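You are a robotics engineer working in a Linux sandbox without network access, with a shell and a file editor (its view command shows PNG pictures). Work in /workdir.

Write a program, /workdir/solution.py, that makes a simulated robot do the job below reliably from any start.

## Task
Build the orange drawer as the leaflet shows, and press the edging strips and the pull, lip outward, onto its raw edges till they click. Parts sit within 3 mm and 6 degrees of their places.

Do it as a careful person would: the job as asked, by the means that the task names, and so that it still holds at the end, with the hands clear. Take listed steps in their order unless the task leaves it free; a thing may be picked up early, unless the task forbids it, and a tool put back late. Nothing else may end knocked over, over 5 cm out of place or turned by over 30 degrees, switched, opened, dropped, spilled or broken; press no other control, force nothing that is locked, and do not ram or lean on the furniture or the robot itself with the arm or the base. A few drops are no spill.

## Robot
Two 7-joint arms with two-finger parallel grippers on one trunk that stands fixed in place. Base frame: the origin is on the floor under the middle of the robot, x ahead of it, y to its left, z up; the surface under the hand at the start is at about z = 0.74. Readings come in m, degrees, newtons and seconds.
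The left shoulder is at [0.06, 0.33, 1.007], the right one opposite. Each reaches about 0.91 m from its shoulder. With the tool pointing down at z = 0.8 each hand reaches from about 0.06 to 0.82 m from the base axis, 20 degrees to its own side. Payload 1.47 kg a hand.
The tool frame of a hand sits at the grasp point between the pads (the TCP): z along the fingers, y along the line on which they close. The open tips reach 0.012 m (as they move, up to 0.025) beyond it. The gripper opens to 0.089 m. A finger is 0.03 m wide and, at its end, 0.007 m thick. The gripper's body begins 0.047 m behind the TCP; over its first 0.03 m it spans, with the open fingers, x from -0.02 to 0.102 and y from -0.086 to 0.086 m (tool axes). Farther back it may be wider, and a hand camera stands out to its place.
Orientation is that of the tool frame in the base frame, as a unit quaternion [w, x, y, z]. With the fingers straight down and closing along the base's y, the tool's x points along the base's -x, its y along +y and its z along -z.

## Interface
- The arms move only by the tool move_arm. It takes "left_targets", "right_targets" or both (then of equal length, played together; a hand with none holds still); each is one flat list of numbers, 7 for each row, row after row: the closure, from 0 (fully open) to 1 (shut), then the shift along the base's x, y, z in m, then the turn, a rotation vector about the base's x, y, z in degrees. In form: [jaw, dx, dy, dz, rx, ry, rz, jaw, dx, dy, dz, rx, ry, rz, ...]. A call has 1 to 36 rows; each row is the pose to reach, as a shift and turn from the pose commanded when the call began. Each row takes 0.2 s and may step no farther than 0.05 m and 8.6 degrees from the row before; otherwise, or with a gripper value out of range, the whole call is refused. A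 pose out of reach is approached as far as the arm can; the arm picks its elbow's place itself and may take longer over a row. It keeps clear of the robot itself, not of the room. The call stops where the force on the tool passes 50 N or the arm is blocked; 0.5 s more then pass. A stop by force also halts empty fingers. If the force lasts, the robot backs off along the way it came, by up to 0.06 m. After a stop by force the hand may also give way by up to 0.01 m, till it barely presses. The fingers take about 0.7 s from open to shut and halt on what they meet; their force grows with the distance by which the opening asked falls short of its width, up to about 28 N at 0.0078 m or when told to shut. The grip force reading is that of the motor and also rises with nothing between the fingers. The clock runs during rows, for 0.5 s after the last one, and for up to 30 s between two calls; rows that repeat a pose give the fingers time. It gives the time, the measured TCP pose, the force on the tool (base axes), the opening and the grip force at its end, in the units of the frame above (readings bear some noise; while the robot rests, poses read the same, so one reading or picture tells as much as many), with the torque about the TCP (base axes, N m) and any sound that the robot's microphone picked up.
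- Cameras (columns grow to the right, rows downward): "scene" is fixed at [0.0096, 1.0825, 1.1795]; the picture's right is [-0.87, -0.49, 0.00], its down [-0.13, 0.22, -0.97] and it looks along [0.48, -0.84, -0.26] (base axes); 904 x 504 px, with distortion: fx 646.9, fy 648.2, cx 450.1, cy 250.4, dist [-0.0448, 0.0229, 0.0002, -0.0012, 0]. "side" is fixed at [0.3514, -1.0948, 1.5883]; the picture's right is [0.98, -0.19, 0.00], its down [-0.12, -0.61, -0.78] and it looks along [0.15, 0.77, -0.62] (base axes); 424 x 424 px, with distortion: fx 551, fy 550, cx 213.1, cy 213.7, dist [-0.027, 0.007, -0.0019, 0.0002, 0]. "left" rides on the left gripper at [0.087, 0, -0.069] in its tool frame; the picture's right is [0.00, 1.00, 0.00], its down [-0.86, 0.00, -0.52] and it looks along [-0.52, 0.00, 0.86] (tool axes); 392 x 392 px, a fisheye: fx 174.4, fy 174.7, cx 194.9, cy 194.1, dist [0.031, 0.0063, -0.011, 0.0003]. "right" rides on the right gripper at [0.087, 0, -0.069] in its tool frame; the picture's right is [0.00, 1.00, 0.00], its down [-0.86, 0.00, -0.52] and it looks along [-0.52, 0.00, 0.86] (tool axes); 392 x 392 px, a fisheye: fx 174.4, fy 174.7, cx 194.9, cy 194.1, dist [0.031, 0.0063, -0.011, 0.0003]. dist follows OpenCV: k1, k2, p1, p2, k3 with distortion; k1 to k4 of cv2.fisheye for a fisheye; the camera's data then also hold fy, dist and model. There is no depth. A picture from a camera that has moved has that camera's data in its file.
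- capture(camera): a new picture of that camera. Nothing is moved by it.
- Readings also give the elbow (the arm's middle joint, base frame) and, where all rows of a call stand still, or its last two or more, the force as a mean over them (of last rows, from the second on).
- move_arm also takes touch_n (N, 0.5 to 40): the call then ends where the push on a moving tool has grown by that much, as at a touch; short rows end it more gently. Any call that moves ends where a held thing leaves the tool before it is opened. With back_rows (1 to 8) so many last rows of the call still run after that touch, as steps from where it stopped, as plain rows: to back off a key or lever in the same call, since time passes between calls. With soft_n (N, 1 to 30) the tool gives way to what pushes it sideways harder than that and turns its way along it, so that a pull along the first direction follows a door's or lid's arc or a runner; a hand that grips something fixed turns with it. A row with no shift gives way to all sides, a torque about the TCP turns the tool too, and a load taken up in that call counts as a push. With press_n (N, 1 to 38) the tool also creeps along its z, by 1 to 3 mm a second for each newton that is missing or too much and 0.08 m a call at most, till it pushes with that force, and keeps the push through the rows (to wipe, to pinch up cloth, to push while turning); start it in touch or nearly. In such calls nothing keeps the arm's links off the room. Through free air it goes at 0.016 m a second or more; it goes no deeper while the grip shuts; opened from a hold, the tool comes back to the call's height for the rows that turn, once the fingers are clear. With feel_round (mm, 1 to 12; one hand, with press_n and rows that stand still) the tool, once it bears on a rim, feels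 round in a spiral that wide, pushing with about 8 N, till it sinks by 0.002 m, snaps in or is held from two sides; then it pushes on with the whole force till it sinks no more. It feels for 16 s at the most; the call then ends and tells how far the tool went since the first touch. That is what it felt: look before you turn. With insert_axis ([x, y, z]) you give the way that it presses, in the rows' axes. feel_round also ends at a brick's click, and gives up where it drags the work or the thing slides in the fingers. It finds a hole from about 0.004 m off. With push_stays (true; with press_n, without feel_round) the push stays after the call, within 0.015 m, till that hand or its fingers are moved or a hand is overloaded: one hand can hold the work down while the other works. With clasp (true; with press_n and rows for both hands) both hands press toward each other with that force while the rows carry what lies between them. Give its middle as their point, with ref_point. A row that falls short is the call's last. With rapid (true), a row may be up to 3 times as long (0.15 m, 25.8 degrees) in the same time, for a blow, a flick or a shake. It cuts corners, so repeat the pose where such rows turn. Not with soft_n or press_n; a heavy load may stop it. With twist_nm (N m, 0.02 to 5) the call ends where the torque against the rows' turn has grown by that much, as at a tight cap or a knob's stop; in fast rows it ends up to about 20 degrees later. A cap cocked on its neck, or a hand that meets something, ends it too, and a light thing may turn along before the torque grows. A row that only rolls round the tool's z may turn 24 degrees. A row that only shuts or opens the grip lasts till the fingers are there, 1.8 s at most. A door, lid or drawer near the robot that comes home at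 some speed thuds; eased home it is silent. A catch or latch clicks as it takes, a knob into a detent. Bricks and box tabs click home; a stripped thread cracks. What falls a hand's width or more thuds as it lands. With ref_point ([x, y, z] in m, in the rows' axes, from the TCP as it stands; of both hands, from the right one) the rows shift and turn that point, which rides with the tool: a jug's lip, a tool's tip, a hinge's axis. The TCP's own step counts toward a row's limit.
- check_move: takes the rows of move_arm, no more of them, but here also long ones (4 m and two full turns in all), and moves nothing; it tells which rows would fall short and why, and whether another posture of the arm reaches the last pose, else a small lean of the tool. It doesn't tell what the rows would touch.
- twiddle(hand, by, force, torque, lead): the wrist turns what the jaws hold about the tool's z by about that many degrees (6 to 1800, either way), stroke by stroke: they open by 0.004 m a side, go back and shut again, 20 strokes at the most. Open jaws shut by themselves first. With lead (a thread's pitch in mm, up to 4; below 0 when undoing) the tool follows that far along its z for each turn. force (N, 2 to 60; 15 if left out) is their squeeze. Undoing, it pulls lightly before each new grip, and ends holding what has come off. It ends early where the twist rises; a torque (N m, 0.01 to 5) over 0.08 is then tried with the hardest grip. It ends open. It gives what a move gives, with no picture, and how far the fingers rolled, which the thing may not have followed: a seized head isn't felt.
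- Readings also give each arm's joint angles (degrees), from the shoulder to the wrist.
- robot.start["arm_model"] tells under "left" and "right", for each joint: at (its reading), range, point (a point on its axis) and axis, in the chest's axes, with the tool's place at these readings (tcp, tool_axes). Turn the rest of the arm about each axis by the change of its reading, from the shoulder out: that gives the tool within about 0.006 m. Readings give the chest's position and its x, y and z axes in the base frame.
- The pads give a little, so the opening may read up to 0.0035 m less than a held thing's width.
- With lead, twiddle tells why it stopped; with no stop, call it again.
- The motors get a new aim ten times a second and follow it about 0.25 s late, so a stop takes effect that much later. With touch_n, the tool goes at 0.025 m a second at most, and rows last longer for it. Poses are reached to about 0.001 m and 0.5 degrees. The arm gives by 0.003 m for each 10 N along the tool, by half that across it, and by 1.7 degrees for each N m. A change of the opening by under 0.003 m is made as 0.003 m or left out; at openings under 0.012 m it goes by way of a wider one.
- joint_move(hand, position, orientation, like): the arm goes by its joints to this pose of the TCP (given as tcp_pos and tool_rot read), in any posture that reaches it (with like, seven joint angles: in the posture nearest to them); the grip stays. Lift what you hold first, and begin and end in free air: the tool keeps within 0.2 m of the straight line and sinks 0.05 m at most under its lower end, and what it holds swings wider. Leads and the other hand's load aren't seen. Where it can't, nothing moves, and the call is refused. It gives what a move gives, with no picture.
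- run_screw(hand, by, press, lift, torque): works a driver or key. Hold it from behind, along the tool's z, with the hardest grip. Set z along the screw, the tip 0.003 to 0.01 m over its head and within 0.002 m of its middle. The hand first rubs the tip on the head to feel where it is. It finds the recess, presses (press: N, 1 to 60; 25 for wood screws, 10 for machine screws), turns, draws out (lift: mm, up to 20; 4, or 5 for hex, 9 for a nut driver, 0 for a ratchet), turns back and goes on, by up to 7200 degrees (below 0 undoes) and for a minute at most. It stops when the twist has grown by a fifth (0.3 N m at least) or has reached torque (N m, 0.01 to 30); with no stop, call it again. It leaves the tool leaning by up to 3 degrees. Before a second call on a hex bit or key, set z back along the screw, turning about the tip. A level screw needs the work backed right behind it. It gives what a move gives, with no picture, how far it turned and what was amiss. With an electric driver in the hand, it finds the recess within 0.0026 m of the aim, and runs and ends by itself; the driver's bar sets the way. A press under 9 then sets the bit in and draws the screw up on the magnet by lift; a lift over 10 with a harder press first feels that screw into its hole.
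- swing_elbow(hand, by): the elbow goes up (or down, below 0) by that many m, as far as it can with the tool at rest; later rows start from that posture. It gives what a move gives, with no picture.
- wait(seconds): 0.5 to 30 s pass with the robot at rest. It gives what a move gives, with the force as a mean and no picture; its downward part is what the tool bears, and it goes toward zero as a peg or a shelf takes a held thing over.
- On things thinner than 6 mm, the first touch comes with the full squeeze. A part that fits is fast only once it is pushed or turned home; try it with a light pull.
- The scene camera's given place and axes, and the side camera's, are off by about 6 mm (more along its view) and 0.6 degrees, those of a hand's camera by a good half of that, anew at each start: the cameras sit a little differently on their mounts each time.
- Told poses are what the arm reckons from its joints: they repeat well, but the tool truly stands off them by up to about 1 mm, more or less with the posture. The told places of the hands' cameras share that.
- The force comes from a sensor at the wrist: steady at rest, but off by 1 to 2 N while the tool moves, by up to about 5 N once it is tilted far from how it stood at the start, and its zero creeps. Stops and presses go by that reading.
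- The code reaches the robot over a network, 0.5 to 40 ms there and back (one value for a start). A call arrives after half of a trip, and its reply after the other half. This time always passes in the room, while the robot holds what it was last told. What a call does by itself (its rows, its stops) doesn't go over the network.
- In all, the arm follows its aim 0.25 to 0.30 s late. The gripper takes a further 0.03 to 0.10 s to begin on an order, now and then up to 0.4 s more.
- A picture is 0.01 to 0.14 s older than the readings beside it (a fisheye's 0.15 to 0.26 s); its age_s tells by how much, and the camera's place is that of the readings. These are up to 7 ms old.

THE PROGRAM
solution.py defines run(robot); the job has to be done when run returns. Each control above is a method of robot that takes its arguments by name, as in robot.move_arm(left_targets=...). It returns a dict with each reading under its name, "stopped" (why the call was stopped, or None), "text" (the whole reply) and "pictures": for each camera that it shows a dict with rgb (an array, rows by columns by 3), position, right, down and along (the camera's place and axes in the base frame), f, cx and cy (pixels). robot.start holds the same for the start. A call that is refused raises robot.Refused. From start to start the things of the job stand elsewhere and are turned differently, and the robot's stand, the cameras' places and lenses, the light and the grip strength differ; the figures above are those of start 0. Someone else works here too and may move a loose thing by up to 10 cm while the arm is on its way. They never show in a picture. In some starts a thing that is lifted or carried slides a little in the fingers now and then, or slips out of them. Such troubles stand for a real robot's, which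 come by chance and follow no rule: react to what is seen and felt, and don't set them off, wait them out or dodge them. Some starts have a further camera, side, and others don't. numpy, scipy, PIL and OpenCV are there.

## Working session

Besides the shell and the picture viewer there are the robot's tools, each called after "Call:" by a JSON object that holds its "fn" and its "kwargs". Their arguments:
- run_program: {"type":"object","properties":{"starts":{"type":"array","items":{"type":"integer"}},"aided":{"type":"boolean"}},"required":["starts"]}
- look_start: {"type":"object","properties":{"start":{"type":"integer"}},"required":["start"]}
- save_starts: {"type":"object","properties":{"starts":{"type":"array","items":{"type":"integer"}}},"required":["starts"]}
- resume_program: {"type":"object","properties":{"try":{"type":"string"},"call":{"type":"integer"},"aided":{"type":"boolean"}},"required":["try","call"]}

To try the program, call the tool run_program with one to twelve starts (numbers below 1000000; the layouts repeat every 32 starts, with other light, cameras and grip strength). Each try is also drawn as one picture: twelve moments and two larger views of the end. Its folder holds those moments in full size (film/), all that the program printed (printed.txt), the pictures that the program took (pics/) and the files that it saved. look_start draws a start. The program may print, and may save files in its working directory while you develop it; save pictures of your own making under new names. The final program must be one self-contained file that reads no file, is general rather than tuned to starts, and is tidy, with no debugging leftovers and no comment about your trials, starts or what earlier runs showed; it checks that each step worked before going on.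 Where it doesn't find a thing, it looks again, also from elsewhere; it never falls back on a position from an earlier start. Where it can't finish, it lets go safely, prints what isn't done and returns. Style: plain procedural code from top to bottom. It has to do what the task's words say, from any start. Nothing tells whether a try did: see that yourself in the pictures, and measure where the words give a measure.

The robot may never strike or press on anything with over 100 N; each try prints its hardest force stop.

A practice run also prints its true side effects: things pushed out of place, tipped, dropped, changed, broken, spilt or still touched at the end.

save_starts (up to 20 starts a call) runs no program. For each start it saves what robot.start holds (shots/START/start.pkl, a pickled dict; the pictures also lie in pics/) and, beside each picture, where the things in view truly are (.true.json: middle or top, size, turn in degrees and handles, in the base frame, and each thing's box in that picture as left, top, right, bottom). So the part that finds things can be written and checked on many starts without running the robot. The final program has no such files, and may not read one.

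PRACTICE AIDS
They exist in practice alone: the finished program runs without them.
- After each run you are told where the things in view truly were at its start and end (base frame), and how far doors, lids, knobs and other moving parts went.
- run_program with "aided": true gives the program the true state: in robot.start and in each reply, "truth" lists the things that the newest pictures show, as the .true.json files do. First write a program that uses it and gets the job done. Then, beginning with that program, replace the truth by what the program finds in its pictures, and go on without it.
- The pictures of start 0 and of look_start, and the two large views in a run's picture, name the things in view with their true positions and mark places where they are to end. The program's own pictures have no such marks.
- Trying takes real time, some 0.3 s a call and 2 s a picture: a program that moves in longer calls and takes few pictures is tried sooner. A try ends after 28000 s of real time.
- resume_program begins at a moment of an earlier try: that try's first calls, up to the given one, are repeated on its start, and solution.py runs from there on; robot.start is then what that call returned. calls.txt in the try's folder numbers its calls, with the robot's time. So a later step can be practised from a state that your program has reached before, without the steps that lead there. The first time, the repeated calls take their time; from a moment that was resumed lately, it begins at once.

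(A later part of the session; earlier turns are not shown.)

```bash
cd /workdir && ls -la . src dev && wc -l src/* dev/* && cat mk.sh lg.sh && cat src/a_geom.py
```

```text
.:
total 76
drwxr-xr-x  9 agent agent  4096 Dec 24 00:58 .
drwxr-xr-x 22 root  root   4096 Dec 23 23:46 ..
drwxr-xr-x  2 agent agent  4096 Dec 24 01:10 dev
-rwxr-xr-x  1 agent agent   220 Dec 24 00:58 lg.sh
-rwxr-xr-x  1 agent agent   262 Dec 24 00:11 mk.sh
drwxr-xr-x  2 agent agent  4096 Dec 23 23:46 pics
drwxr-xr-x 27 agent agent  4096 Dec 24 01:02 runs
drwxr-xr-x 34 agent agent  4096 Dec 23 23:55 shots
-rw-r--r--  1 agent agent 28908 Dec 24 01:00 solution.py
drwxr-xr-x  2 agent agent  4096 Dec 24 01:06 src
drwxr-xr-x  3 agent agent  4096 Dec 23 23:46 start0
drwxr-xr-x  2 agent agent  4096 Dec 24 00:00 v

dev:
total 67764
drwxr-xr-x 2 agent agent     4096 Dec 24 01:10 .
drwxr-xr-x 9 agent agent     4096 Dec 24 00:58 ..
-rw-r--r-- 1 agent agent     3824 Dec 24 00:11 a_geom_old.py
-rw-r--r-- 1 agent agent 69280467 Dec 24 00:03 b4.pkl
-rw-r--r-- 1 agent agent     2532 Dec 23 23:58 base0.py
-rw-r--r-- 1 agent agent     2092 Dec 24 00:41 cal1.py
-rw-r--r-- 1 agent agent     1083 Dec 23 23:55 lay.py
-rw-r--r-- 1 agent agent     1148 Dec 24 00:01 m0.py
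-rw-r--r-- 1 agent agent     1234 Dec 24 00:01 m1.py
-rw-r--r-- 1 agent agent     1231 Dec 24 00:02 m2.py
-rw-r--r-- 1 agent agent      735 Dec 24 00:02 m3.py
-rw-r--r-- 1 agent agent     2073 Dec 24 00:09 m4.py
-rw-r--r-- 1 agent agent     1949 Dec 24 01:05 off.py
-rw-r--r-- 1 agent agent      894 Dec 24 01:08 s1.py
-rw-r--r-- 1 agent agent     1111 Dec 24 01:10 s2.py
-rw-r--r-- 1 agent agent     5322 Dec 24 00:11 t1.py
-rw-r--r-- 1 agent agent     1618 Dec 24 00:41 t2.py
-rw-r--r-- 1 agent agent     7249 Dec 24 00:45 t3.py
-rw-r--r-- 1 agent agent     1475 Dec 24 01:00 t4.py
-rw-r--r-- 1 agent agent      350 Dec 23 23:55 tr.py
-rw-r--r-- 1 agent agent     8721 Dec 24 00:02 vis0.py
-rw-r--r-- 1 agent agent      675 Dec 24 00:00 vw.py

src:
total 48
drwxr-xr-x 2 agent agent  4096 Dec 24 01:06 .
drwxr-xr-x 9 agent agent  4096 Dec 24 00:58 ..
-rw-r--r-- 1 agent agent  5572 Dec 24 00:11 a_geom.py
-rw-r--r-- 1 agent agent  7888 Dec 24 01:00 b_motion.py
-rw-r--r-- 1 agent agent 11146 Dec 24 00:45 c_vision.py
-rw-r--r-- 1 agent agent  5721 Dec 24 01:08 d_search.py
-rw-r--r-- 1 agent agent  2817 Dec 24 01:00 z_dev.py
     151 src/a_geom.py
     195 src/b_motion.py
     195 src/c_vision.py
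     109 src/d_search.py
      46 src/z_dev.py
     103 dev/a_geom_old.py
  206615 dev/b4.pkl
      46 dev/base0.py
      33 dev/cal1.py
      15 dev/lay.py
      20 dev/m0.py
      22 dev/m1.py
      19 dev/m2.py
      18 dev/m3.py
      26 dev/m4.py
      34 dev/off.py
      13 dev/s1.py
      22 dev/s2.py
      93 dev/t1.py
      25 dev/t2.py
     122 dev/t3.py
      22 dev/t4.py
       8 dev/tr.py
     149 dev/vis0.py
      11 dev/vw.py
  208112 total
#!/bin/bash
# dev build: mk.sh file...  (files after the base layers)
cd /workdir; for f in src/a_geom.py src/b_motion.py src/c_vision.py "$@" src/z_dev.py; do cat $f; echo; echo; done > solution.py; python3 -c "import ast;ast.parse(open('solution.py').read())"
#!/bin/bash
# lg.sh run_start  : compact log
cat /workdir/runs/$1/log.txt | sed -e 's/  */ /g' -e 's/\[ /[/g' -e "s/'insert_axis': \[0, 0, -1\]//" -e "s/'//g" -e 's/stopped in row [0-9]* ([a-z]* hand)//' -e 's/\. /. /g'
from itertools import product
from types import SimpleNamespace

import cv2
import numpy as np
from scipy.spatial.transform import Rotation

# ---------------------------------------------------------------- frames

def frame(shift=(0, 0, 0), turn=(0, 0, 0)):
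    """A 4x4 pose from a position and a rotation vector in degrees."""
    pose = np.eye(4)
    pose[:3, :3] = Rotation.from_rotvec(np.array(turn, float), degrees=True).as_matrix()
    pose[:3, 3] = shift
    return pose


def flat(x, y, z, yaw):
    return frame((x, y, z), (0, 0, yaw))


def inv(pose):
    return np.linalg.inv(pose)


def apply(pose, points):
    return np.asarray(points) @ pose[:3, :3].T + pose[:3, 3]


def turn_of(pose):
    return Rotation.from_matrix(pose[:3, :3]).as_rotvec(degrees=True)


def unit(vectors):
    return vectors / (np.linalg.norm(vectors, axis=-1, keepdims=True) + 1e-12)


def wrap(degrees):
    return (degrees + 180) % 360 - 180


def bearing(vector):
    return np.degrees(np.arctan2(vector[1], vector[0]))


def level(pose):
    """The upright frame with this pose's origin and heading."""
    return flat(*pose[:3, 3], bearing(pose[:3, 0]))


def raised(pose, height):
    return frame((0, 0, height)) @ pose


def nudge(axes, change):
    """The motion that a change (mm and degrees) along and about these axes makes."""
    return axes @ frame(np.array(change[:3]) / 1000, change[3:]) @ inv(axes)


def offset(pose, other):
    """Where the other pose lies in this one's axes (mm and degrees)."""
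    between = inv(pose) @ other
    return np.r_[between[:3, 3] * 1000, turn_of(between)]


# ---------------------------------------------------------------- the kit
# A part's frame lies in the middle of its top: x along it, y across, z up.

def box(length, width, top, foot, x=0.0, y=0.0):
    """Two corners of a box, from measures in mm."""
    return np.array([[x - length / 2, y - width / 2, foot], [x + length / 2, y + width / 2, top]]) / 1000


SOLIDS = {
    'bottom': [box(211.4, 171.4, 0, -16)],
    'back': [box(212, 16, 0, -50)],
    'side': [box(139, 16, 0, -50)],
    'front': [box(236, 18, 0, -58)],
    'long divider': [box(187, 6, 0, -38)],
    'short divider': [box(138.6, 6, 0, -38)],
    'long strip': [box(211.4, 15.4, 0, -8), box(209, 3, -8, -15)],
    'short strip': [box(138.4, 15.4, 0, -8), box(136, 3, -8, -15)],
    'pull': [box(235.6, 17.6, 0, -8), box(233, 3, -8, -15), box(100, 13.4, 0, -2, y=-15.5),
             box(100, 2, -2, -9, y=-21.2)],
}
GROOVE = box(300, 3.6, 0, -8)
CUTS = {
    'bottom': [box(50, 14.4, 0, -0.2, y=-78)],
    'back': [GROOVE],
    'side': [GROOVE] + [box(6.7, 4, 0, -50, x, -6) for x in (-23.3, 23.3)],
    'front': [GROOVE],
    'long divider': [box(6.7, 6, 0, -19.5, x) for x in (-46, 0, 46)],
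    'short divider': [box(6.7, 6, -18.5, -38, x) for x in (-23.3, 23.3)],
}
DOWELS = np.array([[-50, 78, 0], [50, 78, 0], [-75, -79, 0], [75, -79, 0],
                   [-98, -50, 0], [-98, 50, 0], [98, -50, 0], [98, 50, 0]]) / 1000
DOWEL_RINGS = np.array([[3.85, 0.4], [3.85, 9.8], [2.8, 11]]) / 1000
DOWEL_BOXES = [box(5, 5, 10, 0, x, y) for x, y, _ in DOWELS * 1000]
SIZE = {kind: np.array([*(boxes[0][1] - boxes[0][0])[:2], -min(b[0, 2] for b in boxes)])
        for kind, boxes in SOLIDS.items()}
WALLS = ('back', 'side', 'front')
DIVIDERS = ('long divider', 'short divider')
STRIPS = ('long strip', 'short strip', 'pull')
ONE_WAY = ('side', 'pull')
TABLE = 0.74
HALF_TURN = flat(0, 0, 0, 180)

# The leaflet's steps: each part's place in the frame of the bottom, whose FRONT label lies at -y.
STEPS = [
    ('back', [flat(0, 0.078, 0.05, 0)]),
    ('side', [flat(-0.098, 0, 0.05, 90), flat(0.098, 0, 0.05, -90)]),
    ('front', [flat(0, -0.079, 0.058, 0)]),
    ('long divider', [flat(0, y, 0.038, 0) for y in (0.0233, -0.0233)]),
    ('short divider', [flat(x, 0, 0.038, 90) for x in (0, -0.046, 0.046)]),
    ('long strip', [flat(0, 0.078, 0.058, 0)]),
    ('short strip', [flat(x, 0, 0.058, 90) for x in (-0.098, 0.098)]),
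    ('pull', [flat(0, -0.079, 0.066, 0)]),
]


def inside(boxes, points):
    found = np.zeros(points.shape[:-1], bool)
    for low, high in boxes:
        found |= np.all((points > low) & (points < high), axis=-1)
    return found


def find_edges(kind):
    """The outer edges of a part in short pieces: their middles and half lengths."""
    solids, cuts = SOLIDS[kind], CUTS.get(kind, [])
    levels = [np.unique(np.round(np.array(solids + cuts)[:, :, a], 6)) for a in range(3)]
    middles, halves = [], []
    for a in range(3):
        along, first, second = np.roll(np.eye(3), -a, axis=0)
        around = 5e-5 * np.array([first + second, first - second, second - first, -first - second])
        between = (levels[a][1:] + levels[a][:-1]) / 2
        for b in levels[(a + 1) % 3]:
            for c in levels[(a + 2) % 3]:
                base = b * first + c * second
                probes = base + between[:, None, None] * along + around
                sharp = (inside(solids, probes) & ~inside(cuts, probes)).sum(1) == 1
                steps = np.diff(np.r_[0, sharp, 0])
                for start, end in zip(levels[a][steps > 0] + 0.001, levels[a][steps < 0] - 0.001):
                    count = int(np.ceil((end - start - 0.0005) / 0.012))
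                    for i in range(count):
                        middles.append(base + (start + (i + 0.5) * (end - start) / count) * along)
                        halves.append((end - start) / count / 2 * along)
    return np.array(middles), np.array(halves)


EDGES = {kind: find_edges(kind) for kind in SOLIDS}
```

```bash
cd /workdir && cat src/b_motion.py src/c_vision.py
```

```text
# ---------------------------------------------------------------- the arms

HANDS = ('left', 'right')
OTHER = {'left': 'right', 'right': 'left'}
SIDE = {'left': 1, 'right': -1}
SHOULDER = {hand: np.array([0.06, 0.33 * SIDE[hand], 1.007]) for hand in HANDS}
CAMERA = np.array([0.087, 0, -0.069])
LENS = frame(CAMERA, (0, -31.1, 0)) @ flat(0, 0, 0, 90)
DOWN = frame(turn=(180, 0, 0))
OPEN = 0.089
TIP = 0.0253
REACH = 0.64
CLEAR_HEIGHT = TABLE + 0.1

cell = SimpleNamespace()


def tool(hand):
    w, x, y, z = cell.reading[hand + '_tool_rot']
    return frame(cell.reading[hand + '_tcp_pos'], Rotation.from_quat([x, y, z, w]).as_rotvec(degrees=True))


def opening(hand):
    return cell.reading[hand + '_grip_width']


def force(hand):
    return np.array(cell.reading[hand + '_force'])


def tip_length(width):
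    """How far the finger tips stand beyond the TCP at this opening."""
    return np.interp(width, [0.032, 0.048, 0.062, 0.076, OPEN], [TIP, 0.0237, 0.0211, 0.0175, 0.0127])


def heading(pose):
    """Which way the camera's side of a hand faces, whatever the hand's lean."""
    return bearing([pose[0, 0] - pose[1, 1], pose[1, 0] + pose[0, 1]])


def stretch(hand, pose):
    """The distance from the shoulder to the wrist that a tool pose takes."""
    x, y, z = apply(inv(pose), SHOULDER[hand])
    return np.hypot(np.hypot(x, y) - 0.076, z + 0.247)


def wrist_turn(hand, pose):
    """How far from its middle the last joint stands, roughly, at a tool pose."""
    return wrap(heading(pose) - bearing(pose[:3, 3] - SHOULDER[hand]))


def leaned(hand, pose, pivot=(0, 0, 0)):
    """The pose, leaned toward the shoulder just as far as the arm needs to reach it."""
    point = apply(pose, pivot)
    axes = flat(*point, bearing(point - SHOULDER[hand]))
    for lean in range(46):
        result = nudge(axes, [0, 0, 0, 0, -lean, 0]) @ pose
        if stretch(hand, result) <= REACH:
            break
    return result


def line(start, goal, step=0.045, spin=None):
    """Poses that lead from start to goal; spin is the turn about the vertical on the way."""
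    if spin is None:
        spin = wrap(heading(goal) - heading(start))
    shift = goal[:3, 3] - start[:3, 3]
    lean = turn_of(flat(0, 0, 0, -spin) @ goal @ inv(start))
    count = int(max(np.linalg.norm(shift) / step, (abs(spin) + np.linalg.norm(lean)) / 8.2)) + 1
    poses = []
    for share in np.arange(1, count + 1) / count:
        pose = flat(0, 0, 0, spin * share) @ frame(turn=lean * share) @ start
        pose[:3, 3] = start[:3, 3] + shift * share
        poses.append(pose)
    return poses


def as_rows(hand, start, poses):
    closure = float(np.clip(1 - cell.jaw[hand] / OPEN, 0, 1))
    return [float(value) for pose in poses
            for value in (closure, *(pose[:3, 3] - start[:3, 3]), *turn_of(pose @ inv(start)))]


def follow(hand, poses, **options):
    """Run a hand through the poses, and keep track of its aim. Returns whether nothing stopped it."""
    while poses:
        start = cell.aim[hand]
        count = min(len(poses), 36)
        count = next((i for i in range(count) if np.linalg.norm(turn_of(poses[i] @ inv(start))) > 170), count)
        cell.reading = cell.robot.move_arm(**{hand + '_targets': as_rows(hand, start, poses[:count])}, **options)
        log_call(hand, options)  # DEV
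        cell.clicks += any(sound in cell.reading['text'].partition('heard:')[2] for sound in ('snap', 'click'))
        aim, poses = poses[count - 1], poses[count:]
        if cell.reading['stopped'] or 'press_n' in options:
            way = unit(np.array(options.get('insert_axis', aim[:3, 3] - start[:3, 3])))
            aim = frame(way * (way @ (tool(hand) - aim)[:3, 3])) @ aim
        error = offset(aim, tool(hand))
        if np.linalg.norm(force(hand)) < 7 and (abs(error[:3]).max() > 2.5 or abs(error[3:]).max() > 1.5):
            aim = tool(hand)
        elif 'feel_round' in options:
            aim = frame((tool(hand) - aim)[:3, 3]) @ aim
        elif not options and count > 4:
            aim = nudge(aim, error / 4) @ aim
        cell.aim[hand] = aim
        if cell.reading['stopped']:
            return False
    return True


def move(hand, goal, step=0.045, **options):
    return follow(hand, line(cell.aim[hand], goal, step) + [goal] * (not options), **options)


def set_jaw(hand, width):
    cell.jaw[hand] = width
    follow(hand, [cell.aim[hand]] * 3)


def turn_between(hand, start, goal):
    """The turn about the vertical that keeps the last joint inside its range."""
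    joint = cell.reading[hand + '_joint angles'][6] * SIDE[hand]
    now = joint + wrap(wrist_turn(hand, start) - joint)
    swing = wrap(bearing(goal[:3, 3] - SHOULDER[hand]) - bearing(start[:3, 3] - SHOULDER[hand]))
    return wrist_turn(hand, goal) - now + swing


def corners(kind):
    return np.array([corner for solid in SOLIDS[kind] for corner in product(*solid.T)])


def aloft(hand, pose):
    """The pose, raised till the fingers and their load pass over everything on the table."""
    points = np.array(list(product((-0.015, 0.015), (-0.03, 0.03), [TIP])))
    if cell.held[hand]:
        points = np.r_[points, apply(cell.held[hand].grip, corners(cell.held[hand].kind))]
    return leaned(hand, raised(pose, max(0, CLEAR_HEIGHT - apply(pose, points)[:, 2].min())))


def route(hand, goal):
    """Poses that lead up, across and down to the goal, making wide turns well short of the leaflet."""
    start = cell.aim[hand]
    first, last = aloft(hand, start), aloft(hand, goal)
    spin = turn_between(hand, first, last)
    before, after = first.copy(), last.copy()
    if abs(spin) > 25 or np.linalg.norm(first[:2, 3] - last[:2, 3]) > 0.1:
        for pose in (before, after):
            pose[0, 3] = min(pose[0, 3], cell.turning_x + 0.5 * max(0, pose[2, 3] - 0.88))
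    poses = []
    for a, b, turn in ((start, first, None), (first, before, None), (before, after, spin), (after, last, None)):
        if not np.allclose(a, b) or turn:
            poses += line(a, b, spin=turn)
    return poses + [last]


def arrived(hand, goal):
    error = abs(offset(goal, tool(hand)))
    return error[:3].max() < 3 and error[3:].max() < 1.5


def unwind(hand, goal):
    """High over the table, bring the arm into its plain posture, with the elbow up and facing the goal."""
    way = bearing(goal[:3, 3] - SHOULDER[hand])
    near, far = (flat(*SHOULDER[hand][:2], 1.08, way) @ flat(out, 0, 0, heading(goal) - way) @ DOWN
                 for out in (0.47, 0.57))
    follow(hand, route(hand, near))
    try:
        cell.reading = cell.robot.swing_elbow(hand=hand, by=0.2)
        cell.reading = cell.robot.joint_move(
            hand=hand, position=far[:3, 3].tolist(), like=[-way * SIDE[hand], 12, 0, 85, 0, 83,
                                                           wrist_turn(hand, far) * SIDE[hand]],
            orientation=np.roll(Rotation.from_matrix(far[:3, :3]).as_quat(), 1).tolist())
    except cell.robot.Refused as refusal:
        print('The arm keeps its posture:', refusal)
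    log('UNWIND', hand, cell.reading[hand + '_joint angles'], offset(far, tool(hand)))  # DEV
    cell.aim[hand] = tool(hand)


def travel(hand, goal):
    """Take a hand over everything on the table to a place above the goal. Returns whether it got there."""
    for attempt in range(3):
        if not follow(hand, route(hand, goal)):
            return False
        if arrived(hand, aloft(hand, goal)):
            return True
        log('SHORT', hand, cell.reading[hand + '_joint angles'], offset(aloft(hand, goal), tool(hand)))  # DEV
        if attempt == 0:
            unwind(hand, goal)
    return False


def park(hand):
    """Take a hand out of the other's way, to its own side of the table."""
    goal = flat(0.33, 0.5 * SIDE[hand], 1.0, 20 * SIDE[hand]) @ DOWN
    if np.linalg.norm(tool(hand)[:3, 3] - goal[:3, 3]) > 0.01:
        travel(hand, goal)
# ---------------------------------------------------------------- measuring in pictures

def snap(hand):
    """A picture of a hand's camera, as brightness and two colour differences."""
    data = cell.robot.capture(camera=hand)['pictures'][hand]
    half = opening(hand) * 500
    fingers = [box(34, 16, tip_length(opening(hand)) * 1000 + 1, -70, y=s * (half + 7.5)) for s in (-1, 1)]
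    knuckles = [box(36, 45, -18, -70, y=s * (half + 24)) for s in (-1, 1)]
    mix = np.array([[0.33, 1, -0.5], [0.34, 0, 1], [0.33, -1, -0.5]], np.float32)
    picture = SimpleNamespace(
        hand=hand, tool=tool(hand), image=data['rgb'].astype(np.float32) @ mix,
        gripper=fingers + knuckles + [box(76, 150, -48, -200)],
        focal=np.array([data['f'], data['fy']]), centre=np.array([data['cx'], data['cy']]), dist=data['dist'])
    log_picture(picture, data)  # DEV
    return picture


def eye(picture):
    return picture.tool @ LENS @ cell.mount[picture.hand]


def project(picture, points):
    local = apply(inv(eye(picture)), points)
    radius = np.hypot(local[..., 0], local[..., 1]) + 1e-12
    angle = np.minimum(np.arctan2(radius, local[..., 2]), 1.3)
    scale = angle * np.polyval([*picture.dist[::-1], 1], angle ** 2) / radius
    return local[..., :2] * scale[..., None] * picture.focal + picture.centre


def visible(picture, points, blockers):
    """Which points lie inside the picture and behind neither the gripper nor the blockers."""
    origin = eye(picture)[:3, 3]
    seen = np.linalg.norm(project(picture, points) - picture.centre, axis=-1) < picture.image.shape[0] / 2 - 7
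    points = points + unit(origin - points) * 0.0004
    for pose, boxes in [(picture.tool, picture.gripper), *blockers]:
        start = apply(inv(pose), origin)
        rays = (points - origin) @ pose[:3, :3] + 1e-12
        for low, high in boxes:
            a, b = (low - start) / rays, (high - start) / rays
            enter, leave = np.minimum(a, b).max(-1), np.maximum(a, b).min(-1)
            seen &= (enter >= leave) | (enter >= 1) | (leave <= 0)
    return seen


def solids_of(model, pose):
    """The boxes of a model, which is a list of parts with their places in it."""
    return [(pose @ place, SOLIDS[kind] + DOWEL_BOXES * (kind == 'bottom')) for kind, place in model]


def alone(kind):
    return [(kind, np.eye(4))]


def dowel_outlines(origin):
    """Edge pieces on the dowels' outlines, as they are seen from a point."""
    rays = unit(DOWELS + [0, 0, 0.006] - origin)[:, None]
    sideways = unit(np.cross(rays, [0, 0, 1.0]))
    angles = np.radians([0, 0, 50, 90, 130, 180, 180, 230, 270, 310])[:, None]
    outward = sideways * np.cos(angles) + np.cross(rays, sideways) * np.sin(angles)
    rings = unit(outward * [1, 1, 0])[:, :, None] * DOWEL_RINGS[:, :1] + DOWEL_RINGS[:, 1:] * [0, 0, 1]
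    outermost = (rings * outward[:, :, None]).sum(-1).argmax(-1)
    points = np.take_along_axis(rings, outermost[..., None, None], 2)[:, :, 0]
    points[:, [0, 1, 5, 6], 2] = [0.003, 0.008, 0.003, 0.008]
    return (DOWELS[:, None] + points).reshape(-1, 3), np.cross(outward, rays).reshape(-1, 3) * 0.0007


def edges_in_view(picture, model, pose, blockers):
    """The model's edge pieces that the picture can show, with their normals in the picture."""
    origin = eye(picture)[:3, 3]
    pieces = [(pose @ place, *EDGES[kind]) for kind, place in model]
    if model[0][0] == 'bottom':
        pieces.append((pose, *dowel_outlines(apply(inv(pose), origin))))
    middles = np.concatenate([apply(place, points) for place, points, _ in pieces])
    halves = np.concatenate([spans @ place[:3, :3].T for place, _, spans in pieces])
    spans = project(picture, middles + halves) - project(picture, middles - halves)
    keep = visible(picture, middles, solids_of(model, pose) + list(blockers))
    keep &= np.linalg.norm(spans, axis=1) > 0.6
    middles, halves, spans = middles[keep], halves[keep], spans[keep]
    pixels, tangents = project(picture, middles), unit(spans)
    normals = tangents @ [[0, 1], [-1, 0]]
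    # Of two edges that run together in the picture, only the nearer one is measured.
    apart = abs(pixels @ normals.T - (pixels * normals).sum(1))
    along = abs(pixels @ tangents.T - (pixels * tangents).sum(1))
    depth = np.linalg.norm(np.cross(middles - origin, unit(halves)), axis=1)
    keep = ~((apart < 2) & (along < 0.6 * np.linalg.norm(spans, axis=1)) & (abs(tangents @ tangents.T) > 0.95)
             & (depth[:, None] > depth + 0.003)).any(1)
    return middles[keep], halves[keep], normals[keep]


def scan_edges(picture, model, pose, axes, reach, blockers):
    """For each edge piece in view: where it lies, how its picture moves with the model (pixels for
    each mm and degree about the axes), and the places and strengths of the steps in colour across it."""
    middles, halves, normals = edges_in_view(picture, model, pose, blockers)
    across = np.arange(-reach - 1, reach + 1.01, 0.5)
    profile = np.zeros((0, len(across), 3))
    if len(middles):
        pixels = project(picture, middles[:, None] + np.linspace(-0.86, 0.86, 7)[:, None] * halves[:, None])
        grid = (pixels[:, :, None] + across[:, None] * normals[:, None, None]).astype(np.float32)
        samples = cv2.remap(picture.image, grid.reshape(len(middles), -1, 2), None, cv2.INTER_CUBIC)
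        profile = samples.reshape(len(middles), 7, len(across), 3).mean(1)
    slope = np.linalg.norm(profile[:, 2:] - profile[:, :-2], axis=-1)
    before, here, after = slope[:, :-2], slope[:, 1:-1], slope[:, 2:]
    peak = (here >= before) & (here > after)
    places = across[2:-2] + peak * 0.25 * (before - after) / np.minimum(before - 2 * here + after, -1e-6)
    contrast = here / (profile[:, 2:-2, 0] + 30)
    pixels = project(picture, middles)
    shifts = np.stack([((project(picture, middles + axis * 1e-5) - pixels) * normals).sum(1) * 100
                       for axis in axes[:3, :3].T], axis=1)
    turns = np.cross(apply(inv(axes), middles), shifts) * np.radians(1000)
    return (apply(inv(pose), middles), halves @ pose[:3, :3], np.c_[shifts, turns], places,
            peak * contrast ** 2 / (contrast ** 2 + 0.05 ** 2))


def match(places, strengths, expected, blur):
    """Each edge piece's miss from its likeliest step in colour, and the weight of that step."""
    weights = strengths * np.exp(-0.5 * ((places - expected[:, None]) / blur) ** 2)
    best = (np.arange(len(places)), weights.argmax(1))
    return places[best] - expected, weights[best]


def coarse_change(gains, strengths, spread):
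    """Search a few axes at a time for the change that lays most edges on steps in colour."""
    soft = np.pad(cv2.GaussianBlur(cv2.dilate(strengths, np.ones((1, 3))), (5, 1), 0), ((0, 0), (1, 1)))
    middle, change = soft.shape[1] // 2, np.zeros(6)
    for group in ([1, 5], [0], [2, 4], [1, 3], [0]):
        trials = np.tile(change, (21 ** len(group), 1))
        trials[:, group] = np.array(list(product(np.linspace(-2.5, 2.5, 21), repeat=len(group)))) * spread[group]
        columns = np.clip(np.rint(trials @ gains.T * 2).astype(int) + middle, 0, 2 * middle)
        scores = soft[np.arange(len(soft)), columns].sum(1) - 0.1 * ((trials / spread) ** 2).sum(1)
        change = trials[scores.argmax()]
    return change


def fit(pictures, model, guess, spread, reaches=(8, 3, 2), blockers=(), axes=None):
    """Lay a model's edges on those in the pictures. spread tells how far off the guess may be,
    in mm and degrees, along and about the axes (the guess's level frame unless given)."""
    axes = level(guess) if axes is None else axes
    spread, total = np.array(spread, float), np.zeros(6)
    for reach in reaches:
        scans = [scan_edges(p, model, nudge(axes, total) @ guess, axes, reach, blockers) for p in pictures]
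        middles, halves, gains, places, strengths = (np.concatenate(column) for column in zip(*scans))
        change = coarse_change(gains, strengths, spread) if reach > 4 and len(gains) else np.zeros(6)
        for blur in min(reach, 3) * np.array([0.45, 0.4, 0.3, 0.3]):
            misses, weights = match(places, strengths, gains @ change, blur)
            firmness = gains.T @ (gains * weights[:, None]) / 0.16 + np.diag(spread ** -2)
            change += np.linalg.solve(firmness, gains.T @ (weights * misses) / 0.16 - (total + change) / spread ** 2)
        total += change
    weights = match(places, strengths, gains @ change, 0.8)[1]
    ends = (abs(halves[:, 0]) < 1e-5) & (abs(middles[:, 0]) > SIZE[model[0][0]][0] / 2 - 0.003)
    return SimpleNamespace(pose=nudge(axes, total) @ guess, change=total, firmness=firmness, middles=middles,
                           halves=halves, weights=weights, score=weights.sum() / (len(weights) + 3),
                           ends=weights[ends].sum() / (ends.sum() + 0.5))


def viewpoint(hand, x, y, height, yaw=0, pitch=25):
    """The tool pose that puts the camera this high over a point of the table."""
    return leaned(hand, flat(x, y, TABLE + height, yaw) @ DOWN @ frame(turn=(0, pitch, 0)) @ frame(-CAMERA), CAMERA)


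def look_from(hand, pose):
    park(OTHER[hand])
    if not cell.held[hand]:
        cell.jaw[hand] = OPEN
    travel(hand, pose)
    return snap(hand)


def calibrate(hand):
    """Find how the camera sits on the hand, from views all round the drawer's bottom."""
    x, y = cell.drawer[:2, 3]
    ahead = bearing(cell.drawer[:3, 3] - SHOULDER[hand])
    pictures = []
    for turn, height, pitch, out in ((-95, 0.25, 20, 0), (-90, 0.19, 0, 0.04), (0, 0.2, 15, 0.03),
                                     (0, 0.27, 30, 0), (90, 0.19, 0, 0.04), (95, 0.25, 20, 0)):
        spot = apply(flat(x - 0.02, y, 0, ahead + turn), (out, 0, 0))
        pictures.append(look_from(hand, viewpoint(hand, *spot[:2], height, ahead + turn, pitch)))
    model, wobble = alone('bottom'), np.diag(np.array([0.5, 0.5, 0.5, 0.1, 0.1, 0.1]) ** 2)
    for spread, reach in (((5, 5, 3, 0.3, 0.3, 1), 14), ((2, 2, 2, 0.5, 0.5, 0.5), 5), ((3, 3, 3, 1, 1, 1), 3)):
        prior = np.array([4, 4, 5, 0.4, 0.4, 0.4, 50, 50, 0.3, 0.05, 0.05, 10]) ** -2.0
        so_far = np.r_[offset(np.eye(4), cell.mount[hand]), np.zeros(6)]
        firmness, pull = np.diag(prior), -prior * so_far
        for picture in pictures:
            seen = fit([picture], model, cell.drawer, spread, (reach, 3, 2))
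            if seen.score > 0.45:
                by_mount = [offset(seen.pose, nudge(eye(picture), step) @ seen.pose) * 100 for step in np.eye(6) / 100]
                gains = np.c_[-np.array(by_mount).T, np.eye(6)]
                trust = inv(inv(seen.firmness) + wobble)
                firmness += gains.T @ trust @ gains
                pull += gains.T @ trust @ offset(cell.drawer, seen.pose)
            if reach == 3: log('  cal', round(seen.score, 2), seen.change)  # DEV
        change = np.linalg.solve(firmness, pull)
        cell.mount[hand] = cell.mount[hand] @ nudge(np.eye(4), change[:6])
        cell.drawer = cell.drawer @ flat(*change[6:8] / 1000, 0, change[11])
    log('mount', hand, offset(np.eye(4), cell.mount[hand]), offset(np.eye(4), cell.drawer))  # DEV
    return pictures
```

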